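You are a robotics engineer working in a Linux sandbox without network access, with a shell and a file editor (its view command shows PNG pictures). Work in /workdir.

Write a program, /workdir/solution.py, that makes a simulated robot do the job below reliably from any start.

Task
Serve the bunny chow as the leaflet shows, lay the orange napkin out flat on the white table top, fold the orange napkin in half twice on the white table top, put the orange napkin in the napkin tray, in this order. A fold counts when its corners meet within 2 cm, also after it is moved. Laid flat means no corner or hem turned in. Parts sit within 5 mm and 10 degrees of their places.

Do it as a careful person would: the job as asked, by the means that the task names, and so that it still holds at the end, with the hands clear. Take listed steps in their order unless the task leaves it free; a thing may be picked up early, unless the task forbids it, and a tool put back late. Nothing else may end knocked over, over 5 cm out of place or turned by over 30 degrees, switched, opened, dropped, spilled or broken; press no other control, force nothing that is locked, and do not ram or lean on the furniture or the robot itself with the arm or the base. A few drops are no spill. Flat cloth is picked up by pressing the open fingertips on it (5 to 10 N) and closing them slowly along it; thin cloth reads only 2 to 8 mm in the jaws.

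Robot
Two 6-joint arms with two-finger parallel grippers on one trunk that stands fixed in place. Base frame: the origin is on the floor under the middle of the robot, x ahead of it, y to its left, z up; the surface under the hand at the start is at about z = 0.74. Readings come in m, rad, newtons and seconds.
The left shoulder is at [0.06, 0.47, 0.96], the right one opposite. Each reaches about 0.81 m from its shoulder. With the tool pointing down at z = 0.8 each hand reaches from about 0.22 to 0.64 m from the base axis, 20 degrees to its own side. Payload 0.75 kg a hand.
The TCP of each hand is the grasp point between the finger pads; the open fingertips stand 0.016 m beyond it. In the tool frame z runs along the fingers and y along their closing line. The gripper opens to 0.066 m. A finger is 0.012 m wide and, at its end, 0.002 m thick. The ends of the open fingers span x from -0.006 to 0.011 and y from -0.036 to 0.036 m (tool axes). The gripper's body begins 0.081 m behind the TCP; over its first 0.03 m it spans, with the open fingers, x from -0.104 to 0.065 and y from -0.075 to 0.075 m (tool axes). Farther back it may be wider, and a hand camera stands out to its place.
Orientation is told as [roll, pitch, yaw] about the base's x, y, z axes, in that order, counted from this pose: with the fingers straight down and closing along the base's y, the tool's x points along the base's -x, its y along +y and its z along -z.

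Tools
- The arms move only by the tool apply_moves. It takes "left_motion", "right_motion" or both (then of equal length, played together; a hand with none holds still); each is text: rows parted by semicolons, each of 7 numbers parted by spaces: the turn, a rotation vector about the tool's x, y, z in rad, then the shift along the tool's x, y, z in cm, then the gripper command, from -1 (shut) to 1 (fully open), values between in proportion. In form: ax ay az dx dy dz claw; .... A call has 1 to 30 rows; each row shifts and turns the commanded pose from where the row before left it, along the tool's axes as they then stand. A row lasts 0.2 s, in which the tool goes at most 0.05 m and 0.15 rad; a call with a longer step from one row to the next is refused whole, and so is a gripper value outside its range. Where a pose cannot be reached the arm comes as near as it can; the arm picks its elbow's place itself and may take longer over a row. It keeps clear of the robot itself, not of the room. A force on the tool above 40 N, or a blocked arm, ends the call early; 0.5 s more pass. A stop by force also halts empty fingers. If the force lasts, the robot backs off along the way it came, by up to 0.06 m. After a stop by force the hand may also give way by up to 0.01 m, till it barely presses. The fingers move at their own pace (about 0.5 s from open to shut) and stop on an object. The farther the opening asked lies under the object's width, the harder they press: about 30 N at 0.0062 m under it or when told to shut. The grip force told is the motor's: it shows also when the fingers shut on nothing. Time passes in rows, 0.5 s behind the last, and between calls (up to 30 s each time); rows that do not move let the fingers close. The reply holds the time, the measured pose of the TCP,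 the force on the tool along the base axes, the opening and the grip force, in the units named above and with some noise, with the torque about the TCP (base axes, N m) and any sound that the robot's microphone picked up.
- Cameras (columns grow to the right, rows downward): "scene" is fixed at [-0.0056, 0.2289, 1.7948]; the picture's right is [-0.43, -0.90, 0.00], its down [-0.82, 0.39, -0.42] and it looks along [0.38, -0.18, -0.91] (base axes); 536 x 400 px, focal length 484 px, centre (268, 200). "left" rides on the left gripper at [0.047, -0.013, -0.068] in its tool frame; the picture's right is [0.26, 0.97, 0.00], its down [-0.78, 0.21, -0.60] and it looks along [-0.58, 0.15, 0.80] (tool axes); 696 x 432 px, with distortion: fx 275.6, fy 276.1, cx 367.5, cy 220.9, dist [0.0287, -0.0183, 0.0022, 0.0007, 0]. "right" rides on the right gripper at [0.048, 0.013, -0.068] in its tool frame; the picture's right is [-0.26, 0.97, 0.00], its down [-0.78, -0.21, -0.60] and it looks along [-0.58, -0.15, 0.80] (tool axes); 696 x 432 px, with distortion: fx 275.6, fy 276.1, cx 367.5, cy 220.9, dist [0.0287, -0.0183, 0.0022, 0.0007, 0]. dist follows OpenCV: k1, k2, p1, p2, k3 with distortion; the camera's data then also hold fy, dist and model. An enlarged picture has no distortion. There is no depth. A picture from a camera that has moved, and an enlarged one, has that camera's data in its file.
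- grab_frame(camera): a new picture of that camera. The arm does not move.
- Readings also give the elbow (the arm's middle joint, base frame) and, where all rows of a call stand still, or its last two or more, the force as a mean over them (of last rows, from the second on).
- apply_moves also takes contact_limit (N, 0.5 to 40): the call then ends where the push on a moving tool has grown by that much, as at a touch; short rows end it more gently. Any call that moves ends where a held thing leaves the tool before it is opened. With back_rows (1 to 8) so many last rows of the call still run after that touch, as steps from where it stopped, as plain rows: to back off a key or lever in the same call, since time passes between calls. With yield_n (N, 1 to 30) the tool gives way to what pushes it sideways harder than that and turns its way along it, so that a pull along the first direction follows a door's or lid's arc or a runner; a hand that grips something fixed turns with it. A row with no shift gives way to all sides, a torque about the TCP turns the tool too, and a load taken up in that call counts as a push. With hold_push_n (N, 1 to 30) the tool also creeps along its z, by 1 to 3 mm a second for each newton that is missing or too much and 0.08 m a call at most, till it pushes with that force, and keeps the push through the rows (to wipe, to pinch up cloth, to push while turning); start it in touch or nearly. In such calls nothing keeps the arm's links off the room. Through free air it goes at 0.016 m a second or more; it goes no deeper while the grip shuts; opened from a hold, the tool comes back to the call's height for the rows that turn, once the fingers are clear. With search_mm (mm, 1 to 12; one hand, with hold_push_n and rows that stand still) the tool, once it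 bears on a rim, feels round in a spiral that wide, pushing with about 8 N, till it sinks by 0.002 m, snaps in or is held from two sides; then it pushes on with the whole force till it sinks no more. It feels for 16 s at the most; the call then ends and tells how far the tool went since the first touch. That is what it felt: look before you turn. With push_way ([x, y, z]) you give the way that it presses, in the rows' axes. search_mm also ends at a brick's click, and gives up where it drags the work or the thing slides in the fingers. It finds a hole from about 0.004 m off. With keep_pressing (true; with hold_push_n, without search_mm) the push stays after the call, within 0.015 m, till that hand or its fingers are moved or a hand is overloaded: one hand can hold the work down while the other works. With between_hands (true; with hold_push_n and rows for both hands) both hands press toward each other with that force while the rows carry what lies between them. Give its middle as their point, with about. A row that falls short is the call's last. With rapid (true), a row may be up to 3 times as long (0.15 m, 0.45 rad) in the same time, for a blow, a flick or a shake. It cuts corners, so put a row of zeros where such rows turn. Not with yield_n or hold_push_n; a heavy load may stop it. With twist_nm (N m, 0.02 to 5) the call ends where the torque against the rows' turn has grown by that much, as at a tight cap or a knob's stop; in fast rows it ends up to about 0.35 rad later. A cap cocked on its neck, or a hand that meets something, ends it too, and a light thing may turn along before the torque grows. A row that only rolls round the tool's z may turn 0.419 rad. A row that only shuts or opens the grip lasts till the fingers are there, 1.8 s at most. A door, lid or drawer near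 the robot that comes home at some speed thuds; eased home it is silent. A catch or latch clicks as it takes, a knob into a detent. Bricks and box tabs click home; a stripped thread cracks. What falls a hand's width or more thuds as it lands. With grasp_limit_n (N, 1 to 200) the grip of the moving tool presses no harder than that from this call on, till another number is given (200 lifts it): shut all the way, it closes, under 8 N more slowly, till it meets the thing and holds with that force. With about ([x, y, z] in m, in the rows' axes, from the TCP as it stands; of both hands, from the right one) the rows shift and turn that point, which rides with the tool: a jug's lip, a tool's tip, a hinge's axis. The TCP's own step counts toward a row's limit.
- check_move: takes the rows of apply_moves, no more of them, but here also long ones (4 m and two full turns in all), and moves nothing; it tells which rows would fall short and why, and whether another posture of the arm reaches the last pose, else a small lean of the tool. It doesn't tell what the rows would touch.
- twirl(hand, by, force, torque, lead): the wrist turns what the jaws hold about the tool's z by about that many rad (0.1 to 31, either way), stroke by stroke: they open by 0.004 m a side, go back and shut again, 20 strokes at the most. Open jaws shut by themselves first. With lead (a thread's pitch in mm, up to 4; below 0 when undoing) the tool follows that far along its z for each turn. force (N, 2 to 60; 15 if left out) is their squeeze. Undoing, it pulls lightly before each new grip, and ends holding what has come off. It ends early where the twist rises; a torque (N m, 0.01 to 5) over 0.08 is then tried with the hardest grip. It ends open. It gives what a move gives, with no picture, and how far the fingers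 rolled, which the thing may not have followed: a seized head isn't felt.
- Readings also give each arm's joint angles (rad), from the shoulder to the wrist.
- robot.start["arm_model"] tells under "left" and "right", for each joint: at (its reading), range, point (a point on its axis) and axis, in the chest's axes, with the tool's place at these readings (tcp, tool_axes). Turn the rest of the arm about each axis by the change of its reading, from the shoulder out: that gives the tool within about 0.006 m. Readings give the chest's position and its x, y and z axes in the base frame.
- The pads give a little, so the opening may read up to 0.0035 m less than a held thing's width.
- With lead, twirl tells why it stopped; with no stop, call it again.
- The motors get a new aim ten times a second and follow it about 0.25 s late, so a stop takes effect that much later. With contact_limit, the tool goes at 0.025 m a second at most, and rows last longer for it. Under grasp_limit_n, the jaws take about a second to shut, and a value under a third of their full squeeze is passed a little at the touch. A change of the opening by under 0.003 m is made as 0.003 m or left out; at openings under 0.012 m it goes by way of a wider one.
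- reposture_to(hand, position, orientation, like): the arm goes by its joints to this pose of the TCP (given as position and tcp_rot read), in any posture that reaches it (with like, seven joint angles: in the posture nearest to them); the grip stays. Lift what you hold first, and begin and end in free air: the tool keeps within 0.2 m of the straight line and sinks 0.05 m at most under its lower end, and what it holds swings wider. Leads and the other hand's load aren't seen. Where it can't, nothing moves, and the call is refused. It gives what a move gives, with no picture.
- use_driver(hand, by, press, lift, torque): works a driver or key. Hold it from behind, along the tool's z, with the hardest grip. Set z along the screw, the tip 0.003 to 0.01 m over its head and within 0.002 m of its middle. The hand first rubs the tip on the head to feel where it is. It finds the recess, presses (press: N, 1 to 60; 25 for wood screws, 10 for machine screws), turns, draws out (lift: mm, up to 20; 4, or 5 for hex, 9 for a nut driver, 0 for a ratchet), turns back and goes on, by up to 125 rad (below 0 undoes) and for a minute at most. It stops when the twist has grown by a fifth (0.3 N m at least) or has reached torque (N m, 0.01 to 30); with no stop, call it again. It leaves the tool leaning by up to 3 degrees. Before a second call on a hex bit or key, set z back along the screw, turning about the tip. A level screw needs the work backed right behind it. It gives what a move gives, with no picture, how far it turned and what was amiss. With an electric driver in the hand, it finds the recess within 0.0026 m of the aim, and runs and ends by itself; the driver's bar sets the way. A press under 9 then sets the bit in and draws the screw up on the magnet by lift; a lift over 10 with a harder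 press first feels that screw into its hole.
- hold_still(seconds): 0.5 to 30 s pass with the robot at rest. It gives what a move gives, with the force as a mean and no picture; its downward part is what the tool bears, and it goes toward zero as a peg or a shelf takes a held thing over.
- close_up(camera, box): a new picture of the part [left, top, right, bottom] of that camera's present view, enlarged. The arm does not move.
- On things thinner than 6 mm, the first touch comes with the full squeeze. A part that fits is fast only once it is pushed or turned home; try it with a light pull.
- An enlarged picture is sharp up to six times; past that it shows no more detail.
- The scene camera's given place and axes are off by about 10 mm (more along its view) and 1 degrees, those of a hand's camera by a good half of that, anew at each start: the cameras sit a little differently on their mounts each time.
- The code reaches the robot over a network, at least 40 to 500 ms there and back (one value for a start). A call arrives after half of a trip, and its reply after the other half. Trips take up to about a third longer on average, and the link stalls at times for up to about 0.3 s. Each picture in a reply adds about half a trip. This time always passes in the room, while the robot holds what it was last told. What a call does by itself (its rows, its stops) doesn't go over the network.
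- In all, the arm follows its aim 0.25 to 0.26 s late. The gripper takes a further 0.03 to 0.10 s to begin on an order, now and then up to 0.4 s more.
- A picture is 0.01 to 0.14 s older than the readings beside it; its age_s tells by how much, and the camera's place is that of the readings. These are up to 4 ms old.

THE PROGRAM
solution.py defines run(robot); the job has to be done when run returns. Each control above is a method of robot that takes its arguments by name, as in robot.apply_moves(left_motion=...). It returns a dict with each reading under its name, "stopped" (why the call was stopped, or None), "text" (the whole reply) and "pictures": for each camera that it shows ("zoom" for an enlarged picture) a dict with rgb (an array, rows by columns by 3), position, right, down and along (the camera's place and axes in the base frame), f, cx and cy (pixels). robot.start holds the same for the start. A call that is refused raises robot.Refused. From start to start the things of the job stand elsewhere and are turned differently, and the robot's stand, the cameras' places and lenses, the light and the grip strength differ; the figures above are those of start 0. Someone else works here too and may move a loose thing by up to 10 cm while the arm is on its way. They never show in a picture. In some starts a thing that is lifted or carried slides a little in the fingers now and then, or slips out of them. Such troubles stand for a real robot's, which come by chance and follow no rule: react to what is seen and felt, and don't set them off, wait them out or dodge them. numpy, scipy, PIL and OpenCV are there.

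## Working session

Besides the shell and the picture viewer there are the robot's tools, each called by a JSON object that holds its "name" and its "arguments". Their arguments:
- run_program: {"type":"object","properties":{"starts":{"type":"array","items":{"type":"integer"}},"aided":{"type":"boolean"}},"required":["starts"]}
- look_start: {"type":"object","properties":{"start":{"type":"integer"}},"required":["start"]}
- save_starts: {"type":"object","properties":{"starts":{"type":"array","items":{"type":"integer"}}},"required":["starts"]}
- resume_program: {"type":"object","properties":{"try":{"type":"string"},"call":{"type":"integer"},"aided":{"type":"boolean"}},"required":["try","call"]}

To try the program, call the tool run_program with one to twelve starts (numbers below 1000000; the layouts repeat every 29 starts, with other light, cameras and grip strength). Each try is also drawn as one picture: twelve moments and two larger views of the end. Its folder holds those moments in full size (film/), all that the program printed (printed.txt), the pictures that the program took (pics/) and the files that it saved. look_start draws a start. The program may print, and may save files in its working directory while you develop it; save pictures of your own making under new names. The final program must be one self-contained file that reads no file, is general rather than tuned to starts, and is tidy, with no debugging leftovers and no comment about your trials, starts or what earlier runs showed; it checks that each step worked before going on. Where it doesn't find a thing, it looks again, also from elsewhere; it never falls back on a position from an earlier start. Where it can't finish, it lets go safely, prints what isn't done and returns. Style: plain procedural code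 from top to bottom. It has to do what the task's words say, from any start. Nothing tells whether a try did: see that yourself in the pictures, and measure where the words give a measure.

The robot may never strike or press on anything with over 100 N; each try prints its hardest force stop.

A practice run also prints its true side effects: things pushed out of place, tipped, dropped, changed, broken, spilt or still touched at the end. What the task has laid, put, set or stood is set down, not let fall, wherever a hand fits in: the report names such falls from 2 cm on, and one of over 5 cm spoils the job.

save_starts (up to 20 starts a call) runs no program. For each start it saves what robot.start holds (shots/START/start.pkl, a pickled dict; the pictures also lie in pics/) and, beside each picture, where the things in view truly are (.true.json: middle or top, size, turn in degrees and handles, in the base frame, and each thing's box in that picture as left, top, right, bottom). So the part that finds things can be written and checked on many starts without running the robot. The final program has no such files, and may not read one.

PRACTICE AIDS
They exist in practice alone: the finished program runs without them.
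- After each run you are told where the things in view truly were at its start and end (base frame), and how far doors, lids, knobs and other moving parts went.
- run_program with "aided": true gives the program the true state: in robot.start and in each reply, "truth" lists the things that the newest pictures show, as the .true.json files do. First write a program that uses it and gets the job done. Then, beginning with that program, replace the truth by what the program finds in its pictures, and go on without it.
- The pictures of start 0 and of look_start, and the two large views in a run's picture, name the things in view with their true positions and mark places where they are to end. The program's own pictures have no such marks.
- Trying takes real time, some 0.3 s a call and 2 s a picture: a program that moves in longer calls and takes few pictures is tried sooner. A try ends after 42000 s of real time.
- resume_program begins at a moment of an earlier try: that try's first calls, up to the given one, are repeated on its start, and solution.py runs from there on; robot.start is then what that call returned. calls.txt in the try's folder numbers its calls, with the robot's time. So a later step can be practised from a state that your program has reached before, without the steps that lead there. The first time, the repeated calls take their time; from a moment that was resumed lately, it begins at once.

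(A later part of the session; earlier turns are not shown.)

```bash
cd /workdir; cat src/p8_fold.py src/p9_run.py
```

```text
# ---------------------------------------------------------------- folding

# The napkin is pinched along its middle and lifted, so that its halves hang together; then it is laid down, crease first.
# The way down, for one layer and for two: how far the fingertips have gone on, their height, and the hand's tilt.
LAYING = {1: np.array([(0.0, 0.162, 0.15), (0.006, 0.148, 0.18), (0.045, 0.133, 0.25), (0.075, 0.108, 0.33),
                       (0.11, 0.075, 0.45), (0.15, 0.03, 0.6), (0.18, 0.012, 0.65)]),
          2: np.array([(0.0, 0.165, 0.14), (0.02, 0.158, 0.16), (0.05, 0.144, 0.19), (0.08, 0.131, 0.22), (0.105, 0.116, 0.25),
                       (0.135, 0.082, 0.28), (0.165, 0.044, 0.31), (0.19, 0.012, 0.34)])}
ENTERING = np.array([(-0.132, 0.03, 0.4), (-0.118, 0.065, 0.35), (-0.08, 0.08, 0.35), (0.0, 0.062, 0.45), (0.04, 0.042, 0.55), (0.062, 0.026, 0.6)])
LEAVING = np.array([(0.016, 0.02, -0.08), (0.018, 0.06, -0.35)])
TRAY_LEVEL = 0.011
# The woven stripes: their spacing, and how far the first two lie from the narrow and from the wide margin's hem.
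STRIPE = 0.0339
MARGINS = (0.007, 0.016, 0.041, 0.05)
RIDGE = 0.044
ASTRIDE = 0.034


def tipped(pose, forward, angle):
    """This pose, with the hand leaning over in this direction."""
    angles = Rotation.from_matrix(spin(angle * np.r_[-forward[1], forward[0], 0.0]) @ attitude(pose) @ DOWN).as_euler("xyz")
    return np.r_[pose[:3], pose[3:] + wrap(angles - pose[3:])]


def route_of(grip, forward, steps):
    """The poses of a hand that goes from this grip through these steps of [ahead, height, tilt]."""
    return np.array([tipped(grip + np.r_[ahead * forward, height, 0, 0, 0], forward, tilt) for ahead, height, tilt in steps])


def route_cost(hand, route, skip=()):
    return awkwardness(hand, np.array(route), np.full(len(route), 0.024), ["heap", *skip]).sum()


def stripe_offsets(views):
    """How far the middle of the spread napkin lies from its middle stripe, ahead and to the left: it is towards the wider margin."""
    corners, offsets = spread_corners(views)[:, :2], []
    paleness = [np.where(view["free"], -view["hue"][..., 1], np.nan) for view in views]
    for sides in ([[0, 3], [1, 2]], [[0, 1], [3, 2]]):
        hems = np.linspace(corners[sides][:, 0], corners[sides][:, 1], 60)
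        hems = JOB["cloth"][length(hems[..., None, :] - JOB["cloth"]).argmin(-1)]
        inward = unit(hems[:, ::-1] - hems)
        pale = [np.nanmean(from_above(views, paleness, at_height(hems + inset * inward, TABLE + 0.002)), 0) for inset in MARGINS]
        wide = (pale[1] + pale[3] - pale[0] - pale[2]) @ [1, -1]
        print('   stripes', (pale[1] + pale[3] - pale[0] - pale[2]).round(2), end='')  #D
        offsets.append(np.sign(wide) * (MARGINS[1] - MARGINS[0]) / 2)
    return offsets


def middle_of_side(views, hand, side, offset):
    """Measure the side of the napkin that this hand is to take, given as [x, y, direction].  Gives it anew, at the hem beside
    the middle of the cloth on top, and the length of cloth that a ridge has already taken up there; None if it is not there."""
    along, inward = np.arange(-0.095, 0.0955, 0.001), np.arange(-0.025, 0.065, 0.001)
    points = at_height(laid(combinations(along, -SIDE[hand] * inward), side), TABLE + 0.002).reshape(len(along), -1, 3)
    like = from_above(views, [likeness(view, "cloth") for view in views], points)
    flanks = like[np.abs(np.abs(along) - 0.03) < 0.012]
    if np.isnan(flanks).all(0).any():
        return np.r_[side[:3], 0.0]
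    hem = inward[0] + 0.001 * (1 - np.nanmean(flanks, 0)).sum()
    if abs(hem) > 0.022:
        return None
    paleness = from_above(views, [-view["hue"][..., 1] for view in views], points)
    paleness = np.where(like > 0.5, paleness, np.nan)[:, (inward > hem + 0.006) & (inward < hem + 0.036)]
    paleness = ndimage.gaussian_filter1d(np.nan_to_num(paleness - np.nanmean(paleness)).mean(1), 2.0)
    guesses = combinations(np.arange(-0.02, 0.0205, 0.001), np.arange(0.0, 0.032, 0.002))
    stripes = guesses[:, :1] - offset + STRIPE * np.arange(-2, 3) - guesses[:, 1:] / 2 * np.sign(np.arange(-2, 3))
    scores = np.interp(stripes, along, paleness) @ [0.5, 1, 0.7, 1, 0.5] - 10 * np.abs(guesses[:, 0])
    ahead, taken = guesses[scores.argmax()]
    print('   middle', hand, 'ahead %.0f taken %.0f hem %.0f score %.2f' % (ahead * 1e3, taken * 1e3, hem * 1e3, scores.max()))  #D
    return np.r_[laid([ahead, -SIDE[hand] * hem], side), side[2], taken]


def lay_down(routes, forward):
    """Draw the hanging napkin down along these routes, let go of its crease and slip the fingers off it."""
    glide({hand: route[:2] for hand, route in routes.items()}, pace=0.015)
    stack('   hang'); snap('hang', at=np.mean([where(h)[:3] for h in routes], 0) - [0, 0, .07], rad=.2)  #D
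    glide({hand: route[2:-3] for hand, route in routes.items()}, pace=0.015)
    glide({hand: route[-3:] for hand, route in routes.items()}, pace=0.012)
    stack('   low %s %s' % ([round((where(h)[2] - TABLE) * 1e3) for h in routes], [gap(h) for h in routes]))  #D
    set_opening(routes, 0.02, 2)
    glide({hand: route_of(route[-1], forward, LEAVING) for hand, route in routes.items()}, pace=0.012)
    for hand in routes:
        renew_aim(hand)
    stack('   off')  #D
    JOB["cloth"] = np.mean([route[-1, :2] for route in routes.values()], 0) - 0.055 * forward + circle(0.1)


def ridge_pose(hand, point, yaw, layers):
    """A hand, leaning outward, with its fingers closing along this direction.  Over the narrow strip its long side is turned outward."""
    facing, lean = (1, -0.15) if layers == 1 else (-1, 0.17)
    return unwound(hand, [*point, TABLE, 0.0, lean, yaw - facing * SIDE[hand] * np.pi / 2])


def ridge_grips(sides, layers):
    """The poses in which the hands pinch a ridge that runs between the middles of these sides."""
    yaw, insets = heading(sides["left"][:2] - sides["right"][:2]) - np.pi / 2, (0.018 if layers == 1 else 0.012, 0.018)
    return {hand: ridge_pose(hand, laid([0.0, -SIDE[hand] * inset], sides[hand]), yaw, layers) for hand, inset in zip(HANDS, insets)}


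def pinch(grips, sides, spans):
    """Gather so much cloth into a ridge at these grips, ease off the table and shut the fingers.  True if all hands hold it."""
    gather(grips, {hand: max(spans[hand] - sides[hand][3], 0.022) for hand in grips}, {hand: 0.014 + (spans[hand] - RIDGE) / 2 for hand in grips})
    creep({hand: raised(where(hand), 0.002) for hand in grips})
    return shut(grips)


def take_middles(views, sides, layers):
    """Pinch the napkin at the middles of these sides.  Gives the grips, and whether they hold.
    Where two hems lie a little askew on each other, the pinch is widened so as to take both."""
    offset, spans = JOB["offsets"][layers - 1], dict.fromkeys(HANDS, RIDGE)
    top = middle_of_side(views, "right", sides["right"], offset)
    lag = np.clip(own_frame(sides["right"], top)[0] - 0.001, -0.004, 0.004) if layers == 2 and top is not None else 0.0
    hover(ridge_grips(sides, layers))
    ends('start')  #D
    seen = {hand: middle_of_side([look(hand)], hand, sides[hand], offset) for hand in HANDS}
    if any(side is None for side in seen.values()):
        return None, False
    if layers == 2:
        spans = {"left": RIDGE + 0.002, "right": RIDGE + 0.003 + min(abs(lag), 0.0025)}
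    seen["right"][:2] -= lag * way(seen["right"][2])
    grips = ridge_grips(seen, layers)
    print('   lag %.0f' % (lag * 1e3), spans)  #D
    return grips, pinch(grips, seen, spans)


def reach_of_ends(hand, yaw):
    """How far behind and ahead of this hand the ends of the napkin lie on the table."""
    view, place = look(hand), np.r_[where(hand)[:2], yaw]
    along, outward = np.arange(0.06, 0.16, 0.001), np.arange(-0.03, 0.012, 0.002)
    points = at_height(laid(combinations(np.r_[-along, along], SIDE[hand] * outward), place), TABLE + 0.002).reshape(2 * len(along), -1, 3)
    like = np.nan_to_num(from_above([view], [likeness(view, "cloth")], points)).reshape(2, len(along), -1)
    return np.percentile(((like > 0.5) * along[:, None]).max(1), 80, axis=1)


def lifts_evenly(grips, layers):
    """Lift the pinched napkin a little.  True if all its layers are held, and drawn in alike from both ends."""
    starts = {hand: np.r_[where(hand)[:2], grips[hand][2:]] for hand in HANDS}
    for height in (0.035, 0.045):
        creep({hand: raised(starts[hand], height) for hand in HANDS}, pace=0.012)
    yaw = heading(starts["left"][:2] - starts["right"][:2]) - np.pi / 2
    JOB['tag'] = 'lifted'  #D
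    reaches = np.array([reach_of_ends(hand, yaw) for hand in HANDS])
    JOB['tag'] = None; judge(reaches, yaw)  #D
    return all(layers * 0.001 < gap(hand) < 0.008 for hand in HANDS) and np.abs(reaches - 0.119).max() < 0.0105


def fold(views, layers, choosy):
    """Both hands take the middles of the sides of the napkin that these pictures show, lift it, and lay it down towards the robot.
    False if they do not hold it or, being choosy, if it does not come up evenly; it is then set down again."""
    corners = spread_corners(views)
    sides = {hand: np.r_[(near + far) / 2, heading(far - near)] for hand, (near, far) in zip(HANDS, corners[[[1, 0], [2, 3]], :2])}
    stack('FOLD %d' % layers, -way(sides['left'][2]))  #D
    grips, held = take_middles(views, sides, layers)
    ends('pinched')  #D
    if not held or not (lifts_evenly(grips, layers) or holds(HANDS) and not choosy):
        if grips:
            smooth_down(grips)
        return False
    span, routes = hands_span() + 0.002, {}
    hang = np.array([np.clip(JOB["spot"][0] + 0.15, 0.515, 0.53), np.clip(corners[:, 1].mean(), -0.02, JOB["spot"][1])])
    steps = LAYING[layers]
    _DEV['hang'] = hang, span  #D
    for hand in HANDS:
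        over = ridge_pose(hand, hang + [0.0, SIDE[hand] * span / 2], 0.0, layers)
        routes[hand] = np.vstack([raised(np.r_[where(hand)[:2], grips[hand][2:]], steps[0, 1]), route_of(over, way(np.pi), steps)])
    print('   cost', [round(route_cost(h, [grips[h], *routes[h]])) for h in routes], *[g.round(2) for g in grips.values()])  #D
    lay_down(routes, way(np.pi))
    return True


def smooth_strip():
    """Draw the once folded napkin straight.  Gives the pictures in which it is seen to lie flat on its place, or None."""
    for pulls in range(6):
        views = see_napkin()
        if views is None or not 0.3 < cloth_share() < 0.6:
            return None
        corners = spread_corners(views)
        stack('STRIP share %.3f %s %s' % (cloth_share(), corners[:, 3].round(2), (side_lengths(corners) * 1e3).round())); topmap('strip', views, cloth_box()[:2], marks=corners[:, :2])  #D
        if is_astray(-np.pi / 2):
            shift_napkin(-np.pi / 2, -np.pi / 2)
        elif side_lengths(corners)[2] > 0.286 - 0.002 * pulls:
            return views
        else:
            tighten(corners, 0.328, pulls % 2)
    return None


def relief(views):
    """A map of the napkin's heights above its flat parts, from the way its stripes shift between two pictures; NaN beside it."""
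    step, heights = 0.001, np.arange(-0.005, 0.028, 0.001)
    points = grid(JOB["cloth"].min(0) - 0.01, JOB["cloth"].max(0) + 0.01, step)
    images = [np.where(cv2.erode(np.nan_to_num(likeness(view, "cloth")), np.ones((3, 3))) > 0.5, view["hue"][..., 1], np.nan) for view in views]
    matches = []
    for height in heights:
        first, second = (np.nan_to_num(ndimage.gaussian_filter1d(sample(image, project(view, at_height(points, TABLE + height))), 1.5, order=1, truncate=2))
                         for view, image in zip(views, images))
        product, energy = (cv2.blur(image, (round(STRIPE / step), 7)) for image in (2 * first * second, first ** 2 + second ** 2))
        matches.append(product / (energy + 2e-4))
    found = np.where(np.max(matches, 0) > 0.6, heights[np.argmax(matches, 0)], np.nan)
    return found - np.nanpercentile(found, 30)


def untidiness(layers):
    """Look at the napkin.  Under 1 if it lies as a clean, flat rectangle of so many layers.
    A corner that falls short under the others sticks out at the side, or its slack shows as a hump."""
    JOB['tag'] = 'L%d' % layers  #D
    if see_napkin() is None:
        return 9.0
    sizes = np.sort(cv2.minAreaRect((JOB["cloth"] * 1000).astype(np.float32))[1]) / 1000
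    excess = sizes - NAPKIN / np.array([2, layers / 2])
    unfilled = 1 - cloth_share() * NAPKIN ** 2 / sizes.prod()
    JOB['tag'] = 'relief%d' % layers  #D
    views = [look_at(hand, cloth_box()[:2] - [0.025, 0.0], 0.33, 0.45) for hand in HANDS]
    hump = np.nanpercentile(relief(views), 99.5)
    report(layers, views, excess, unfilled, hump)  #D
    return max(np.abs(excess).max() / 0.009, unfilled / 0.065, hump / 0.011)


def carry_route(crease, across):
    """The grip on the middle of a crease, given as [x, y, the way out], and the route from there into the tray."""
    opening, tilt, inset = ASTRIDE, 0.5, 0.008
    grip = unwound("left", [*laid([-inset, 0.0], crease), TABLE, 0.0, 0.0, crease[2] + across])
    entry = crease[2] + wrap(PLACE["tray"][2] - crease[2], np.pi / 2)
    route = route_of(np.r_[PLACE["tray"][:2], grip[2:5], grip[5] + entry - crease[2]], way(entry), ENTERING)
    route[:2, :2] += np.outer([1.0, 0.7], grip[:2] - route[0, :2])
    return np.vstack([raised(tipped(grip, way(crease[2]), tilt), opening / 2 * np.sin(tilt)), route])


def plan_entry(start):
    """Where the napkin that lies here is to lie beside the tray, and how the hand is turned against its crease."""
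    plans = []
    for entry, across in combinations(PLACE["tray"][2] + np.arange(4) * np.pi / 2, [-np.pi / 2, np.pi / 2]):
        place = np.r_[PLACE["tray"][:2] - 0.235 * way(entry), start[2] + wrap(entry - start[2])]
        route = carry_route(np.r_[laid([0.074, 0.0], place), entry], across)
        cost = route_cost("left", route, ["tray"]) + 100 * (np.abs(route[:, 5] - bearing("left", route)).max() > 2.8)
        cost += 100 * (laid(rounded(0.074, 0.074, 0.0), place)[:, 0].min() < JOB["edge"] + 0.01) + 100 * (np.sin(entry) < 0.25)
        plans.append((cost + 20 * length(place[:2] - start[:2]), place, across))
    print('   carry costs', [round(p[0]) for p in plans], PLACE['tray'])  #D
    return min(plans, key=lambda plan: plan[0])[1:]


def slide_folded(start, end):
    """Under the left hand's open fingertips, turn the folded napkin and slide it to this place."""
    turned = np.r_[start[:2] - max(own_frame(end, start[:2])[0], 0.0) * way(end[2]), end[2]]
    places = np.vstack([np.linspace(start, turned, 5), np.linspace(turned, end, int(length(end[:2] - turned[:2]) / 0.04) + 2)[1:]])
    plans = []
    for twist, aside in combinations(np.arange(4) * np.pi / 2, [0.0, -0.025]):
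        poses = [cloth_pose("left", laid([-0.005, aside], place), 0.004, place[2] + twist, OPENING) for place in places]
        wound = np.abs(np.diff([pose[5] for pose, _ in poses])).max() > 1.5
        plans.append((sum(cost for _, cost in poses) + 1000 * wound - 40 * aside, [{"left": pose} for pose, _ in poses]))
    print('   slide costs', [round(p[0]) for p in plans], start, end)  #D
    slide(min(plans, key=lambda plan: plan[0])[1], OPENING)
    JOB["cloth"] = end[:2] + circle(0.07)


def see_crease(facing):
    """Look at the folded napkin.  Gives the middle of the edge that faces about this way as [x, y, the way out], or None."""
    views = see_napkin()
    if views is None:
        return None
    box = cloth_box()
    box[2] = facing + wrap(box[2] - facing, np.pi / 2)
    ahead, aside = own_frame(box, JOB["cloth"]).T
    middle = (aside[ahead > 0.03].min() + aside[ahead > 0.03].max()) / 2
    rel('BESIDE'); topmap('beside', views, box[:2], .16)  #D
    return np.r_[laid([ahead[np.abs(aside - middle) < 0.02].max(), middle], box), box[2]]


def see_in_tray():
    """Look into the tray.  Gives the outline of the napkin there, or None."""
    views = [look_at("left", PLACE["tray"][:2] + [ahead, 0.0], 0.33) for ahead in (0.02, -0.06)]
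    measure(views[1], "tray", 0.0)
    points = at_height(grid(PLACE["tray"][:2] - 0.18, PLACE["tray"][:2] + 0.18, 0.002), TABLE + TRAY_LEVEL)
    JOB["cloth"] = largest_piece(np.nan_to_num(from_above(views, [likeness(view, "cloth on wood") for view in views], points)) > 0.5, points)
    topmap('tray', views, PLACE['tray'], .16, marks=[] if JOB['cloth'] is None else JOB['cloth'][::15]); rel('TRAY')  #D
    return JOB["cloth"]


def square_in_tray():
    """Slide the napkin under two fingertips until it lies within the tray's rim.  True once it is seen to."""
    for tries_left in (3, 2, 1, 0):
        if see_in_tray() is None:
            return False
        box, reach = cloth_box(), np.abs(own_frame(PLACE["tray"], JOB["cloth"])).max()
        print('   in tray', own_frame(PLACE['tray'], box[:2]).round(3), np.degrees(wrap(PLACE["tray"][2] - box[2], np.pi / 2)).round(), reach.round(3))  #D
        if reach < 0.092 or not tries_left:
            return reach < 0.1
        start = np.r_[at_height(box, TABLE + TRAY_LEVEL), 0.0, 0.0, 0.0]
        end = np.r_[at_height(PLACE["tray"], TABLE + TRAY_LEVEL), 0.0, 0.0, wrap(PLACE["tray"][2] - box[2], np.pi / 2)]
        slide([{"left": pose} for pose in np.linspace(start, end, 3)], OPENING)


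def put_in_tray():
    """Slide the folded napkin to the tray's side, take it by its last crease and draw it in over the rim."""
    hand, start = "left", cloth_box() + [0.0, 0.0, np.pi]
    measure(look_at(hand, PLACE["tray"], 0.3), "tray", 0.14)
    place, across = plan_entry(start)
    for _ in range(4):
        if length(start[:2] - place[:2]) > 0.02 or abs(wrap(start[2] - place[2])) > 0.25:
            slide_folded(start, place)
        crease = see_crease(place[2])
        if crease is None:
            return False
        start = np.r_[laid([-0.074, 0.0], crease), crease[2]]
        print('   beside', ((start - place) * 1e3).round()); checkpoint('beside')  #D
        if length(start[:2] - place[:2]) > 0.02:
            continue
        grip, *route = carry_route(crease, across)
        hover({hand: grip})
        glide({hand: raised(grip, 0.04)}, pace=0.015, opening=ASTRIDE)
        lower({hand: grip}, [0.022, 0.01, 0.003])
        press([hand], 3.0, 0.006)
        stack('   astride'); snap('astride', 'left')  #D
        if shut([hand]):
            stack('   gripped'); snap('gripped', 'left')  #D
            lay_down({hand: np.array(route)}, way(place[2]))
            return square_in_tray()
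        lift_off([hand])
    return False


# ---------------------------------------------------------------- the job

# An untidy fold is opened and made anew: how untidy it may be, time after time.
TOLERANCES = (1.0, 1.0, 1.1, 1.2, 1.4, 3.0)
NAPKIN_STEPS = ("napkin laid flat", "first fold", "second fold", "napkin in the tray")


def serve_all():
    """Look over the table and put the parts on the board in the leaflet's order.  True if all sit there."""
    views = survey(0.0) or survey(0.03) or survey(-0.04)
    if not views:
        return False
    find_things(views[:6])
    JOB["home"] = PLACE["board"].copy()
    if not all(name in PLACE or look_for(name) for name in SEATS):
        return False
    draw_out_board()
    for name in SEATS:
        JOB['tag'] = name  #D
        if not serve(name):
            return False
        JOB["done"].append(name)
    checkpoint('served')  #D
    return True


def fold_once(tolerance):
    """Spread the napkin and fold it in half.  True once it is seen to lie so."""
    for attempt in range(5):
        views = lay_flat()
        if views is None:
            return False
        JOB["done"].append("napkin laid flat")
        JOB["offsets"] = stripe_offsets(views)
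        checkpoint('flat')  #D
        if fold(views, 1, attempt < 2):
            return untidiness(2) < tolerance
    return False


def fold_again(tolerance):
    """Turn the once folded napkin a quarter round, its crease to the left, and fold it in half.  True once it is seen to lie so."""
    shift_napkin(0.0, -np.pi / 2)
    for attempt in range(6):
        views = smooth_strip()
        if views is None:
            return False
        checkpoint('turned')  #D
        if fold(views, 2, attempt < 3):
            return untidiness(4) < tolerance
    return False


def fold_twice(tolerance):
    JOB["done"] = list(SEATS)
    if not fold_once(tolerance):
        return False
    JOB["done"].append("first fold")
    return fold_again(tolerance)


def do_napkin():
    JOB["spot"] = napkin_spot()
    print('NAPKIN spot', JOB['spot'], JOB['edge'], PLACE.get('leaflet'), PLACE['tray'])  #D
    make_room()
    checkpoint('room')  #D
    if any(map(fold_twice, TOLERANCES)):
        JOB["done"].append("second fold")
        checkpoint('f2')  #D
        if put_in_tray():
            JOB["done"].append("napkin in the tray")
        checkpoint('tray')  #D
    if slide_board(JOB["home"]):
        JOB["done"].append("board back in its place")


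def clear_hands():
    """Set down whatever a hand still holds, and take both hands out of the way."""
    for hand in HANDS:
        if ARM[hand]["opening"] == 0 and holds([hand]):
            pose = where(hand)
            glide({hand: raised(pose, TABLE + 0.005 - pose[2])}, pace=0.01, contact_limit=12)
            let_go(hand, gap(hand) + 0.012)
    for hand in HANDS:
        park(hand)


def run(robot):
    begin(robot)
    JOB["dice"] = np.random.default_rng(0)
    try:
        for hand in HANDS:
            renew_aim(hand)
        if serve_all():
            do_napkin()
    except (robot.Refused, ValueError) as trouble:
        import traceback; say(traceback.format_exc())  #D
        print("Stopped:", trouble)
    clear_hands()
    missing = [step for step in (*SEATS, *NAPKIN_STEPS, "board back in its place") if step not in JOB["done"]]
    if missing:
        print("Not done:", ", ".join(missing))
```

```bash
cd /workdir; cat src/p7_napkin.py
```

```text
# ---------------------------------------------------------------- seeing the napkin

def cloth_map(views, middle, radius, step):
    """A grid of points on the table, and how much each looks like the napkin; NaN where it is not seen."""
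    points = at_height(grid(middle - radius, middle + radius, step), TABLE + 0.002)
    like = from_above(views, [likeness(view, "cloth") for view in views], points)
    for name in ("board", "tray"):
        like[distance_to(name, points)[0] < 0.004] = 0.0
    return points[..., :2], like


def find_corners(views, middle, radius, step=0.002):
    """Square corners of the cloth that lie flat on the table, as rows of [x, y, the way inward, score]."""
    half = int(0.04 / step)
    points, like = cloth_map(views, middle, radius + half * step, step)
    like, points = np.nan_to_num(like, nan=0.5), points[half:-half, half:-half]
    offsets, angles, scores = grid((-half * step,) * 2, ((half + 0.5) * step,) * 2, step), np.arange(0, 2 * np.pi, 0.08), []
    for angle in angles:
        u, v = offsets @ way(angle - np.pi / 4), offsets @ way(angle + np.pi / 4)
        zones = [(like, (np.minimum(u, v) > 0.001) & (np.maximum(u, v) < 0.009))]
        for across, along in ((u, v), (v, u)):
            zones += [(image, (np.abs(across - side) < 0.002) & (np.abs(along - 0.018) < 0.018)) for image, side in ((like, 0.003), (1 - like, -0.003))]
        scores.append(np.prod([cv2.matchTemplate(image, (zone / zone.sum()).astype(np.float32), cv2.TM_CCORR) for image, zone in zones], 0))
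    best, inward = np.max(scores, 0), angles[np.argmax(scores, 0)]
    peaks = (best == ndimage.maximum_filter(best, half)) & (best > 0.3)
    return np.c_[points[peaks], inward[peaks], best[peaks]][np.argsort(-best[peaks])]


def see_napkin():
    """Look down on the napkin until all of its outline has been seen.  Gives the pictures, or None."""
    for shift in (None, 0.03, -0.04):
        if shift or JOB["cloth"] is None:
            for hand in HANDS:
                travel(hand, overview_poses(hand, (shift or 0.0) * SIDE[hand])[0])
            JOB["cloth"] = find_cloth(overview(HANDS, shift or 0.0), (0.15, -0.4), (0.8, 0.7))
        if JOB["cloth"] is None:
            continue
        middle = (JOB["cloth"].min(0) + JOB["cloth"].max(0)) / 2
        views, targets = [], [middle + [0.06, -0.03], middle + [-0.06, 0.0]]
        while targets and len(views) < 5:
            views.append(look_at("left", targets.pop(), 0.35))
            JOB["cloth"] = find_cloth(views, middle - 0.3, middle + 0.3, 0.002)
            if JOB["cloth"] is not None and not targets:
                around = JOB["cloth"] + 0.012 * unit(JOB["cloth"] - JOB["cloth"].mean(0))
                hidden = np.isnan(from_above(views, [likeness(view, "table") for view in views], at_height(around[None], TABLE))[0])
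                targets = [around[hidden][hidden.sum() // 2]] if hidden.sum() > 2 else []
        if JOB["cloth"] is not None:
            return views
    return None


DIAGONAL = 0.416


def cloth_box():
    """The middle and the turn of the smallest rectangle around the napkin."""
    middle, _, degrees = cv2.minAreaRect((JOB["cloth"] * 1000).astype(np.float32))
    return np.r_[np.array(middle) / 1000, wrap(np.radians(degrees), np.pi / 2)]


def cloth_share():
    """The share of its full area that the napkin covers."""
    return cv2.contourArea((JOB["cloth"] * 1000).astype(np.float32)) / (1000 * NAPKIN) ** 2


def spread_corners(views):
    """The corners of the spread napkin: far left, near left, near right, far right.
    For one that is turned in, the middle of the fold stands in with a score of 0."""
    box = cloth_box()
    found, corners = find_corners(views, box[:2], 0.24), []
    for outward in box[2] + np.pi / 4 + np.arange(4) * np.pi / 2:
        out, aside = own_frame(np.r_[box[:2], outward], JOB["cloth"]).T
        tip = JOB["cloth"][out.argmax()]
        near = found[(length(found[:, :2] - tip) < 0.016) & (np.abs(wrap(found[:, 2] - outward - np.pi)) < 0.5)]
        corners.append(near[0] if len(near) else np.r_[JOB["cloth"][(out - 0.25 * np.abs(aside)).argmax()], outward + np.pi, 0.0])
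    return np.array(corners)


def side_lengths(corners):
    return np.sort(length(corners[:, :2] - np.roll(corners[:, :2], 1, 0)))


def blunt_corners():
    """Where the napkin's outline juts out, as rows like those of find_corners: a corner may be turned in there."""
    hull = cv2.approxPolyDP(cv2.convexHull((JOB["cloth"] * 1000).astype(np.float32)), 11, True)[:, 0] / 1000
    inward = unit(np.roll(hull, 1, 0) - hull) + unit(np.roll(hull, -1, 0) - hull)
    return np.c_[hull, heading(inward), 0.1 * length(inward)][length(inward) > 0.7]


def heap_corners(views):
    """The true corners that show on the crumpled napkin, and the blunt ones between them."""
    found = find_corners(views, JOB["cloth"].mean(0), 0.24)[:8]
    return np.vstack([found, *(corner for corner in blunt_corners() if (length(found[:, :2] - corner[:2]) > 0.03).all())])


def choose_corners(views, lifts, facing):
    """The corners to lift the napkin by, for each hand, and whether they end its far (1) or near (-1) hem; the hem that was
    held last is shunned.  The more lifts were in vain, the more is left to chance, and now and then one hand shakes the napkin out."""
    spread = cloth_share() > 0.6
    found = spread_corners(views) if spread else heap_corners(views)
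    farness = -0.6 * facing * min(lifts, 3) + 0.2 if spread else 5 / (1 + lifts ** 2)
    merit = found[:, 3] + farness * found[:, 0] + JOB["dice"].normal(0, 0.05 * min(lifts, 5), len(found))
    print('   found', found.round(2).tolist())  #D
    pairs = [(merit[i] + merit[j] + 6 * min(length(a - b), 0.24) + a[1] - b[1], i, j) for i, a in enumerate(found[:, :2])
             for j, b in enumerate(found[:, :2]) if 0.13 < length(a - b) < NAPKIN + 0.02 and a[1] - b[1] > 0.3 * length(a - b)]
    if not pairs or (lifts + 1) % (6 if spread else 4) == 0:
        corner = found[merit.argmax()]
        return {"left" if corner[1] > JOB["spot"][1] - 0.05 else "right": corner}, 1
    left, right = found[list(max(pairs)[1:])]
    aside = own_frame(np.r_[left[:2], heading(right[:2] - left[:2])], JOB["cloth"].mean(0))[1]
    return {"left": left, "right": right}, 1 if aside < 0 else -1


# ---------------------------------------------------------------- handling the napkin

MOST_LIFTS = 16
PINCH = 0.036
LEAN = -0.45
# The way of a hand that lets the napkin hang and draws it down: how far ahead of the napkin's place it is, and its height.
HANGING = np.array([(-0.11, 0.31), (-0.163, 0.29), (-0.078, 0.188), (0.022, 0.104), (0.128, 0.05), (0.122, 0.02)])


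def cloth_pose(hand, point, height, yaw, opening=0.0, lean=0.0):
    """The pose nearest to this lean that reaches this point with this yaw, and its cost.  For a pinch, the fingertips are level."""
    angles = combinations(np.arange(-0.9, 0.91, 0.075) if opening < PINCH / 2 else [0.0], np.arange(-0.9, 0.91, 0.075), [yaw])
    poses = unwound(hand, np.c_[np.tile(at_height(point, TABLE + height), (len(angles), 1)), angles])
    cost = awkwardness(hand, poses, np.full(len(poses), opening), ["heap"]) + (angles[:, :2] - [0, lean]) ** 2 @ [4 + 800 * opening, 4]
    return poses[cost.argmin()], cost.min()


def holds(hands):
    return all(gap(hand) > 0.001 for hand in hands)


def close_along(openings):
    """Close the fingers slowly to these openings while the hands creep, which keeps them closing evenly against the cloth."""
    rows = int(max(gap(hand) - opening for hand, opening in openings.items()) / 0.006) + 1
    return play({hand: [np.r_[raised(ARM[hand]["goal"], 0.0001 * step), gap(hand) + (opening - gap(hand)) * step / rows]
                        for step in range(1, rows + 1)] for hand, opening in openings.items()})


def gather(poses, openings, rests):
    """Press the open fingertips on the cloth and close them along it to the openings that are to remain: a ridge rises between them."""
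    for hand in poses:
        ARM[hand]["opening"] = openings[hand]
    glide({hand: raised(pose, 0.04) for hand, pose in poses.items()}, pace=0.015, grasp_limit_n=200)
    lower(poses, [0.022, 0.01, 0.003])
    for _ in range(3):
        press(poses, 7.0, 0.012)
        print('   touch', *[(str(((where(h) - poses[h]) * 1e3).round()[:3].astype(int)) + ' %.0fN %.0f' % (push_felt(h), gap(h) * 1e3)) for h in poses], end='')  #D
        if close_along(rests) or all(gap(hand) < rest + 0.004 for hand, rest in rests.items()):
            break
    print(' loose', [round(gap(h) * 1e3) for h in poses], end='')  #D


def shut(hands):
    """Shut the fingers on the ridge between them.  True if all hands hold it."""
    if max(map(gap, hands)) > 0.017:
        close_along(dict.fromkeys(hands, 0.013))
    for _ in range(3):
        play({hand: [np.r_[raised(ARM[hand]["goal"], 0.0001), 0.0]] for hand in hands})
        if all(JOB["reply"][hand + "_grasp_force"] > 15 or gap(hand) < 0.004 for hand in hands):
            break
    print(' gap', [(gap(h), round(JOB['reply'][h + '_grasp_force'])) for h in hands], _, [round((where(h)[2] - TABLE) * 1e3) for h in hands])  #D
    return holds(hands)


def lift_off(hands, height=0.07):
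    glide({hand: raised(where(hand), height) for hand in hands}, pace=0.015)
    for hand in hands:
        renew_aim(hand)


def smooth_down(poses, shift=(0.0, 0.0)):
    """Set the pinched cloth down, and stroke the pinch flat with the fingers, which open as the hands go on by this shift."""
    lower(poses, [0.014, 0.003])
    press(poses, 4.0, 0.012)
    steps = np.linspace(0.3, 1, 8)[:, None]
    play({hand: np.r_[ARM[hand]["goal"], 0.0] + steps * np.r_[shift, 0, 0, 0, 0, PINCH + 0.01] for hand in poses})
    lift_off(poses)


def hover(poses):
    """Bring the open hands over these poses; a hand that has none goes out of the way."""
    for hand in HANDS:
        if hand not in poses:
            park(hand)
    for hand in sorted(poses, key=lambda hand: abs(ARM[hand]["goal"][1])):
        travel(hand, raised(backed(poses[hand], 0.06), 0.02), OPENING, skip=["heap"])


def closer_corner(hand, corner):
    """A corner as this hand's own camera shows it; the corner as given if only cloth is seen there, else None."""
    view = look(hand)
    found = find_corners([view], corner[:2], 0.02)
    if len(found) and found[0, 3] > 0.45 and abs(wrap(found[0, 2] - corner[2])) < 0.5:
        print('   corner', hand, (found[0] - corner).round(3))  #D
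        return found[0]
    like = np.nan_to_num(cloth_map([view], corner[:2] + 0.03 * way(corner[2]), 0.01, 0.002)[1], nan=1.0).mean()
    print('   no corner', hand, like, found[:1])  #D
    return corner if like > 0.5 else None


def corner_pose(hand, corner, facing):
    """The pose and cost of a pinch at this corner whose ridge runs about along the hem to the other hand."""
    hem, side = corner[2] + np.array([1, -1]) * facing * SIDE[hand] * np.pi / 4
    plans = []
    for twist in np.arange(-0.6, 0.61, 0.15):
        inset = np.array([0.013, 0.005]) + PINCH / 2 * np.abs([np.sin(twist), np.cos(twist)])
        pose, cost = cloth_pose(hand, corner[:2] + inset @ way(np.array([hem, side])), 0.0, hem + twist, PINCH, LEAN)
        plans.append((pose, cost + 4 * abs(twist)))
    return min(plans, key=lambda plan: plan[1])


def slide(route, opening=0.0):
    """Press the fingertips on the cloth at the first of these poses and slide it along the table through the others."""
    hover(route[0])
    glide({hand: raised(pose, 0.04) for hand, pose in route[0].items()}, pace=0.015, opening=opening)
    lower(route[0], [0.022, 0.012, 0.004])
    for poses in route[1:]:
        press(poses, 4.0, 0.012)
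        glide({hand: raised(pose, 0.003) for hand, pose in poses.items()}, pace=0.01, fine=True)
    lift_off(route[0])


def stroke(start, shift):
    """Draw this point of the cloth along the table, with the hand that reaches it best."""
    plans = []
    for hand in HANDS:
        yaw = bearing(hand, start + shift / 2)
        (first, first_cost), (last, last_cost) = (cloth_pose(hand, point, 0.0, yaw) for point in (start, start + shift))
        plans.append((first_cost + last_cost, hand, first, last))
    cost, hand, first, last = min(plans, key=lambda plan: plan[0])
    print('   stroke', hand, round(cost, 1), first[:2], shift)  #D
    if cost < 100:
        slide([{hand: first}, {hand: last}])


def outward_stroke(hand, corner, inward, pull):
    """The first and last pose of a fingertip that draws this corner outward, from as near to it as the hand reaches."""
    plans = []
    for inset, twist in combinations([0.016, 0.04, 0.07, 0.1], [-0.8, 0.0, 0.8]):
        last, cost = cloth_pose(hand, corner + (inset - pull) * inward, 0.0, bearing(hand, corner) + twist)
        first = last + np.r_[pull * inward, 0, 0, 0, 0]
        plans.append((cost + strain(hand, first) + 150 * inset, first, last))
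    print('   pull', hand, round(min(p[0] for p in plans), 1), round(pull, 3))  #D
    return min(plans, key=lambda plan: plan[0])[1:]


def tighten(corners, diagonal, rather):
    """Draw the ridges out of the napkin: two fingertips pull the ends of its slacker diagonal apart; of two alike, rather this one."""
    slacks = diagonal - length(corners[:2, :2] - corners[2:, :2])
    first = (slacks + 0.012 * (corners[:2, 3] * corners[2:, 3] == 0) + 0.008 * (np.arange(2) == rather)).argmax()
    ends, pull = corners[[first, first + 2]], np.clip(slacks[first] / 2 + 0.004, 0.008, 0.028)
    across = ends[1, :2] - ends[0, :2]
    strokes = {hand: outward_stroke(hand, end[:2], SIDE[hand] * unit(across), pull) for hand, end in zip(HANDS, ends)}
    slide([{hand: strokes[hand][step] for hand in HANDS} for step in (0, 1)])


def work_place(yaw):
    """Where the napkin is to lie for both hands to reach it, turned so."""
    return np.r_[JOB["spot"][0], min(JOB["spot"][1], 0.0) if yaw else JOB["spot"][1], yaw]


def is_astray(yaw):
    """True if the napkin lies too far from its place, or too much askew."""
    off = cloth_box() - work_place(yaw)
    return length(off[:2]) > 0.05 or abs(wrap(off[2], np.pi / 2)) > 0.25


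def shift_napkin(yaw, new_yaw):
    """Slide the napkin to its place and turn it from about one yaw to another, with a fingertip of each hand."""
    places = np.linspace(cloth_box() + [0.0, 0.0, yaw], work_place(new_yaw), 7 if new_yaw != yaw else 4)
    slide([{hand: cloth_pose(hand, laid([0.0, SIDE[hand] * 0.12], place), 0.0, place[2] + np.pi / 2)[0] for hand in HANDS} for place in places])
    JOB["cloth"] = places[-1, :2] + circle(0.1)


def poses_over_spot(hands, ahead, aside, height, opening=0.0):
    """These hands, leaning outward, so far ahead of the middle of the napkin's place and each so far to its own side."""
    return {hand: cloth_pose(hand, JOB["spot"] + [ahead, SIDE[hand] * aside], height, -SIDE[hand] * np.pi / 2, opening, LEAN)[0] for hand in hands}


def hands_span():
    return length(where("left")[:2] - where("right")[:2])


def hang_taut(ahead, height):
    """Lift the napkin and part the hands until the hem between them holds them back.  Gives the span at which it is just taut."""
    start = min(0.22, hands_span())
    glide(poses_over_spot(HANDS, ahead, start / 2, height), pace=0.02)
    for span in np.arange(start + 0.008, 0.33, 0.008):
        if not holds(HANDS):
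            break
        creep(poses_over_spot(HANDS, ahead, span / 2, height))
        if span - hands_span() > 0.0035:
            break
    return hands_span() - 0.004


def hang_and_lay(hands, facing):
    """Let the napkin hang free from the corners in hand and draw it down onto its place:
    by two corners along a side, by one along the diagonal."""
    span = hang_taut(HANGING[0][0] * facing, HANGING[0][1]) if len(hands) == 2 else None
    print('   span', span, [gap(h) for h in HANDS]); nap()  #D
    hands = [hand for hand in hands if holds([hand])]
    for hand in HANDS:
        if hand not in hands:
            park(hand)
    if not hands:
        JOB["cloth"] = None
        return
    ahead, height = HANGING.T
    steps = np.c_[ahead * facing, np.full(len(ahead), span / 2), height] if len(hands) == 2 else np.c_[ahead, ahead, 1.3 * height]
    route = [poses_over_spot(hands, *step) for step in steps]
    glide({hand: [poses[hand] for poses in route[:-1]] for hand in hands}, pace=0.02)
    glide(route[-1], pace=0.01)
    nap()  #D
    smooth_down(poses_over_spot(hands, *steps[-1, :2], 0.0, PINCH / 3), (0.023 * np.sign(steps[-1, 0]), 0.0))
    JOB["cloth"] = JOB["spot"] + circle(0.1)


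def take_corners(corners, facing):
    """Pinch these corners, each with its hand, and lift them a little.  True if all are still held."""
    hover({hand: corner_pose(hand, corner, facing)[0] for hand, corner in corners.items()})
    seen = {hand: closer_corner(hand, corner) for hand, corner in corners.items()}
    if any(corner is None for corner in seen.values()):
        return False
    poses = {hand: corner_pose(hand, corner, facing)[0] for hand, corner in seen.items()}
    print('   take', poses)  #D
    gather(poses, dict.fromkeys(poses, PINCH), dict.fromkeys(poses, 0.013))
    if shut(poses):
        glide({hand: raised(where(hand), 0.09) for hand in poses}, pace=0.015)
        print('   tested', [gap(h) for h in poses])  #D
        if holds(poses):
            return True
    smooth_down(poses)
    return False


def lay_flat():
    """Spread the napkin on its place.  Gives the pictures in which it is seen to lie flat there, or None."""
    pulls, lifts, facing = 0, 0, 1
    while lifts < MOST_LIFTS:
        views = see_napkin()
        if views is None:
            return None
        corners, share = spread_corners(views), cloth_share()
        slack = max(DIAGONAL - length(corners[:2, :2] - corners[2:, :2]).min(), 0.293 - side_lengths(corners)[0])
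        nap('LAY share %.3f slack %.0f %s' % (share, slack * 1e3, corners[:, 3].round(2))); topmap('lay', views, cloth_box()[:2], marks=corners[:, :2])  #D
        if share > 0.75 and pulls < 5 and is_astray(0.0):
            pulls += 1
            shift_napkin(0.0, 0.0)
        elif corners[:, 3].min() > 0 and share > 0.935 - 0.007 * pulls and slack < 0.01 + 0.002 * pulls:
            return views
        elif share > 0.75 + 0.04 * min(pulls, 3) and pulls < 5:
            pulls += 1
            tighten(corners, DIAGONAL, pulls % 2)
        else:
            (corners, facing), pulls, lifts = choose_corners(views, lifts, facing), 0, lifts + 1
            print('   pair', facing, {h: c.round(3) for h, c in corners.items()})  #D
            cost, hand = max((corner_pose(hand, corner, facing)[1], hand) for hand, corner in corners.items())
            if cost > 3:
                start = corners[hand][:2] + 0.02 * way(corners[hand][2])
                stroke(start, np.clip(JOB["spot"] + [0.05 * facing, SIDE[hand] * 0.12] - start, -0.08, 0.08))
            elif take_corners(corners, facing):
                hang_and_lay(list(corners), facing)
    return None
```

```bash
cd /workdir; cat e70.py e71.py; cat src/p4_room.py | sed -n 60,126p; cat t69.py
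```

```text
_ck=checkpoint
def checkpoint(tag):
    n=_DEV.setdefault('cks',{});n[tag]=n.get(tag,0)+1;_ck(tag if n[tag]==1 else '%s%d'%(tag,n[tag]))
def ends(tag):
    n=truth('orange napkin');C=np.array(n['own_corners']);d,lf,Q=_DEV['stack']
    if len(Q)<3: return
    o=[Q[0][1],Q[0][0],Q[2][0],Q[1][0]]
    if tag=='start': _DEV['C0']=C;return
    D=(C-_DEV['C0'])*1e3;a=-D[o,:2]@d;b=-D[o,:2]@lf
    print('  ',tag,'U %.0f L %.0f shift %.0f/%.0f y %.0f,%.0f'%(a[0]-a[2],a[1]-a[3],(a[0]+a[2])/2,(a[1]+a[3])/2,b[0],b[2]),'top',round(n['top_z']*1e3-740))
def START(): return int(_os.getcwd().split('start')[-1])
def judge(reaches,yaw):
    C=np.array(truth('orange napkin')['own_corners']);d,lf,Q=_DEV['stack']
    if len(Q)==3:
        o=[Q[0][1],Q[2][0],Q[0][0],Q[1][0]];r=own_frame(np.r_[where('right')[:2],yaw],C[o])*1e3;r[::2,0]*=-1
        ok=abs(r[0,0]-r[1,0])<16 and abs(r[2,0]-r[3,0])<22 and np.abs(r[:2,0]-r[2:,0]).max()<17
    else:
        o=[Q[1][1],Q[1][0],Q[0][1],Q[0][0]];r=np.vstack([own_frame(np.r_[where(h)[:2],yaw],C[o[2*i:2*i+2]]) for i,h in enumerate(HANDS)])*1e3;r[::2,0]*=-1
        ok=abs(r[0,0]-r[1,0])<20 and abs(r[2,0]-r[3,0])<20
    print('LIFTED',len(Q)-1,'seen',(reaches*1e3).round().astype(int).tolist(),'true',r[:,0].round().astype(int),r[:,1].round().astype(int),'h',[round((where(h)[2]-TABLE)*1e3) for h in HANDS],[gap(h) for h in HANDS],ok)
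    _DEV['att']=_DEV.get('att',0)+(len(Q)==3)
    return holds(HANDS) and (ok or _DEV['att']>=3)
_run=run
def run(robot):
    try: _run(robot)
    finally:
        print('END',JOB['done'],JOB['reply']['time'])
        for n in JOB['done'][:6]: seat_truth(n)
        dump()
def report(layers,views,excess,unfilled,hump):
    JOB['tag']=None;n=truth('orange napkin');C=np.array(n['own_corners']);D=length(C[:,None]-C[None])
    bad=D.max() if layers==4 else np.sort(D,1)[:,1].max()
    print('CHECK',layers,'true %d top %d'%(round(bad*1e3),round(n['top_z']*1e3-740)),'excess',(excess*1e3).round(),'unfilled %.3f hump %.0f'%(unfilled,hump*1e3))
    if layers==4: rel('F2')
    topmap('L%d'%layers,views[1:],cloth_box()[:2])
_dump=dump
def dump():
    _LOG[:]=[e for e in _LOG if e['tag'] in ('L2','L4','relief2','relief4','lifted')][-30:];_JL.clear();JOB['robot'].start=None;_dump()

TOLERANCES=(5,);MOST_LIFTS=6
_ld=lay_down
def lay_down(routes,forward):
    if len(routes)==1 or len(_DEV['stack'][2])<3: return _ld(routes,forward)
    first={h:r[0] for h,r in routes.items()}
    order=['LRB','RBL','BLR'][START()%3]
    for k,name in enumerate(order):
        R={h:np.vstack([first[h],r[1:]]) for h,r in routes.items()}
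        for h in HANDS: R[h][1:,2]+=SIDE[h]*dict(L=-1,R=1,B=0)[name]*np.array([.008,.008,.008,.008,.007,.004,.001,0])
        print('PATH',name)
        if k==2: return _ld(R,forward)
        glide({h:r[:2] for h,r in R.items()},pace=.015);stack('   hang')
        glide({h:r[2:-3] for h,r in R.items()},pace=.015)
        glide({h:r[-3:] for h,r in R.items()},pace=.012)
        stack('   low %s %s'%([round((where(h)[2]-TABLE)*1e3) for h in R],[gap(h) for h in R]))
        glide({h:r[[-3,-5]] for h,r in R.items()},pace=.015)
        first={h:r[1] for h,r in R.items()}
_aas=aim_at_seat;_wig=wiggle
def aim_at_seat(name,*a):
    r=_aas(name,*a);_DEV['off']=False
    if r and name=='spoon' and not _DEV.get('spoiled'):
        _DEV['spoiled']=_DEV['off']=True;r[0][:2]+=laid([(-.008,0),(.008,0),(0,.006),(0,-.006)][START()%4],np.r_[0,0,PLACE['board'][2]])
    return r
def wiggle(h):
    if not _DEV['off']: _wig(h)
    start = ARM[hand]["goal"]
    points = np.vstack([hand_points(OPENING if load is None else gap(hand)), [[0, 0, 0]] if load is None else load])
    best = (-1.0, None)
    for height, pull in combinations(max(start[2], goal[2]) + np.arange(0, 0.15, 0.015), [0.0, 0.1]):
        first, last = np.r_[start[:2], height, start[3:]], np.r_[goal[:2], height, goal[3:]]
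        middle = (first + last) / 2
        middle[0] = max(middle[0] - pull, min(middle[0], 0.32))
        room = clearance(np.vstack([np.linspace(first, middle, 12)[1:], np.linspace(middle, last, 12)[:-1]]), points, skip).min()
        if room > best[0] + 0.003:
            best = (room, [first, middle, last, goal] if pull else [first, last, goal])
        if room > 0.028:
            break
    return glide({hand: best[1]}, pace, opening)


def park(hand):
    if length(ARM[hand]["goal"] - rest_pose(hand)) > 0.01:
        travel(hand, rest_pose(hand))


def view_pose(hand, target, distance, slant=0.0):
    """A clear pose from which the hand's camera looks down on this point: as steeply as it can, or with this slant from its own side."""
    target = at_height(target, TABLE)
    yaw = 0.0 if slant else bearing(hand, target) / 2
    angles = combinations(np.array([-0.3, 0.0, 0.3]) - SIDE[hand] * slant, np.arange(-0.7, 0.55, 0.1), yaw + np.arange(-1.2, 1.3, 0.3))
    poses = unwound(hand, aim_camera(hand, target, distance, angles))
    eyes, _ = camera_at(hand, poses[:, :3], attitude(poses), ARM[hand]["fault"])
    cost = (length(unit(eyes - target)[:, :2] - [0.0, SIDE[hand] * slant]) * 3 + np.abs(angles[:, 0] + SIDE[hand] * slant)
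            + np.abs(angles[:, 2] - yaw) * 0.4 + strain(hand, poses)
            + 50 * (clearance(poses, hand_points(OPENING)) < 0.035) + 50 * (poses[:, 2] < TABLE + 0.09))
    return poses[cost.argmin()]


def nearer_hand(point):
    return "left" if point[1] > 0.05 else "right"


def look_at(hand, target, distance, slant=0.0, **carrying):
    park(other(hand))
    travel(hand, view_pose(hand, target, distance, slant), **(carrying or {"opening": OPENING}))
    return look(hand)


# ---------------------------------------------------------------- touching down

def push_felt(hand):
    return JOB["reply"][hand + "_wrist_force"][2] - ARM[hand]["idle"]


def lower(poses, heights):
    """Come down to these poses through these heights, noting at the first what force is felt in free air."""
    for step, height in enumerate(heights):
        creep({hand: raised(pose, height) for hand, pose in poses.items()}, pace=0.012)
        if not step:
            for hand in poses:
                ARM[hand]["idle"] = JOB["reply"][hand + "_wrist_force"][2]


def press(hands, force, deepest=0.004):
    """Lean the shoulders on until the hands push down with this force, or have sunk that far below their goals."""
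    for _ in range(8):
        weak = [hand for hand in hands if push_felt(hand) < force - 1 and where(hand)[2] > ARM[hand]["goal"][2] - deepest]
        if not weak:
            return
        for hand in weak:
            ARM[hand]["lead"][1] += np.clip((force - push_felt(hand)) / 700, 0.002, 0.012)
        play({hand: [np.r_[ARM[hand]["goal"], ARM[hand]["opening"]]] * 2 for hand in weak})
import glob,re,sys
import numpy as np
for r in sorted(sum((glob.glob('runs/%s_start*'%k) for k in sys.argv[1:]),[])):
    try: T=open(r+'/dev.txt').read()
    except: continue
    for cyc in T.split('FOLD 1')[1:]:
      for n,b in enumerate(cyc.split('FOLD 2')[1:]):
        g=lambda p,d='':(re.findall(p,b) or [d])[0]
        m=re.findall(r'middle right ahead (\S+) taken (\S+)',b)
        print(r[5:].replace('_start','/'),n,re.sub(r'\d>\d: ','',b.split('|')[0]).split()[0],'tk',m[-1][1] if m else '','lag',g(r'lag (\S+)'),'sp',g(r"lag.*'right': (?:np.float64\()?0.0(\d\d\d?)")[:3],'F',g(r'touch.*N.*\] (\d+)N'),'ls',g(r'loose \[\d+, (\d+)'),g(r'pinched (U \S+ L \S+ shift \S+)').replace('shift ',''),'g',g(r'LIFTED 2.*\[(0.*)\]').replace('0.00',''),'->',g(r'F2 max (\d+)'))
```

```bash
cd /workdir; grep -n -A22 "FOLD 1" runs/182_start79/dev.txt | cut -c1-220 | head -70; echo; grep -n -B2 -A12 "grip loaf" runs/182_start81/dev.txt | cut -c1-200 | head -50; sed -n 50,66p runs/182_start81/calls.txt | cut -c1-200
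```

```text
142:FOLD 1 2>3: -286,0,-2 1>0: -283,9,11 | z 3 top 12 
143-   middle right ahead 0 taken 0 hem 2 score 0.66
144-   middle left ahead 0 taken 0 hem 0 score 0.53
145-   middle right ahead 0 taken 2 hem 7 score 0.56
146-   lag 0 {'left': 0.044, 'right': 0.044}
147-   touch [0 0 3] 7N 44 [-1  0  2] 8N 42 loose [14, 13] gap [(0.0022, 10), (0.0019, 30)] 0 [4, 3]
148-LIFTED 1 seen [[114, 123], [122, 116]] true [114 110 121 112] [ 19   5 -22 -25] h [45, 45] [0.0022, 0.0019] True
149-   cost [0, 0] [ 0.45  0.16  0.74  0.   -0.15 -1.63] [ 0.43 -0.09  0.74  0.   -0.15  1.51]
150-   hang 2>3: -4,1,4 1>0: -13,10,8 | z 18 top 163 
151-   low [8, 9] [0.0022, 0.0019] 2>3: 3,-2,2 1>0: 9,9,11 | z 1 top 19 
152-   off 2>3: 4,-2,2 1>0: 9,9,11 | z 1 top 15 
153-CHECK 2 true 17 top 15 excess [-2.  2.] unfilled 0.038 hump 5
154-STRIP share 0.479 [0.86 0.83 0.86 0.66] [142. 144. 299. 301.] 2>3: -2,-4,2 1>0: 11,-6,11 | z 1 top 15 
155-checkpoint turned call 700 time 1098.3
156-FOLD 2 3>2: 2,4,-2 0>2: -292,4,1 1>2: -282,-4,12 | z 3 top 15 max 295
157-   middle right ahead 2 taken 0 hem -1 score 0.69
158-   middle left ahead 1 taken 0 hem 2 score 0.63
159-   middle right ahead 3 taken 0 hem 3 score 0.65
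160-   lag 1 {'left': 0.046, 'right': np.float64(0.048000000000000036)}
161-   touch [ 1 -1  3] 7N 46 [2 1 3] 6N 48 loose [14, 15] gap [(0.0026, 30), (0.0035, 13)] 0 [4, 3]
162-   pinched U 32 L 33 shift 3/4 y 3,3 top 20
163-LIFTED 2 seen [[118, 122], [116, 118]] true [112 103 114 114] [-21 -18 -26 -28] h [45, 46] [0.0026, 0.0035] True
164-   cost [400, 203] [0.42 0.06 0.74 0.   0.17 1.64] [ 0.42 -0.05  0.74  0.    0.17 -1.5 ]

1:   grip loaf right [-0.    0.    0.04  0.   -0.    1.57  0.06] 0.0 23.2 [-2.5 -0.2  6.7]
2:   grip loaf right [-0.    0.    0.04  0.   -0.    1.57  0.06] 0.0502 6.8 [-0.3 -1.3 -3.2]
3-   held loaf 191 0.93 [-0.3 -0.   4.8] [ 0.1 -0.1  0.2]
4-   aim [-0.5  0.2  4.8  1.3  2.1  1.9] (153, 0.87)
5-   EST-TRUE held [-5.7 -2.5 -2.3] base [-6.1 -4.1] yaw -0
6-   pressed [ 0.7 -0.2  1.3] 7.3   end [-1.3 -0.8 -2.2] 5.2
7-   held loaf 189 0.92 [-1.3  0.1  0.2] [-0.3 -1.6  0.1]
8-   TRUE loaf [1.  1.1] yaw -1 tilt 1 [0.75, 0.811]
9-   seen [1.1 1.7] yaw -0.7 high -5.1 tilt 0.5 share 0.97 0.0
10-   TRUE loaf [0.  1.1] yaw -1 tilt 0 [0.747, 0.807]
11-   grip plug right [0.   0.   0.02 0.   0.1  0.   0.06] 0.0485 4.1 [ 2.1 -0.1 -1. ]
12-   held plug 82 0.94 [-0.3 -0.1 -0.1] [-0.   0.7  0.1]
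13-   aim [ -1.    1.1  -0.1   0.  -12.3   2. ] (93, 0.83)
14-   EST-TRUE held [-6.5 -3.3 -1.4] base [-5.8 -4.1] yaw -91
50 64.0 s apply_moves
51 70.7 s apply_moves
52 71.0 s grab_frame
53 71.3 s grab_frame
54 72.8 s apply_moves
55 73.9 s apply_moves
56 75.4 s apply_moves
57 76.5 s apply_moves
58 77.4 s apply_moves
59 78.3 s apply_moves
60 83.0 s apply_moves
61 83.9 s apply_moves
62 85.4 s apply_moves
63 86.7 s apply_moves
64 88.4 s apply_moves
65 89.8 s apply_moves
66 90.0 s grab_frame
```

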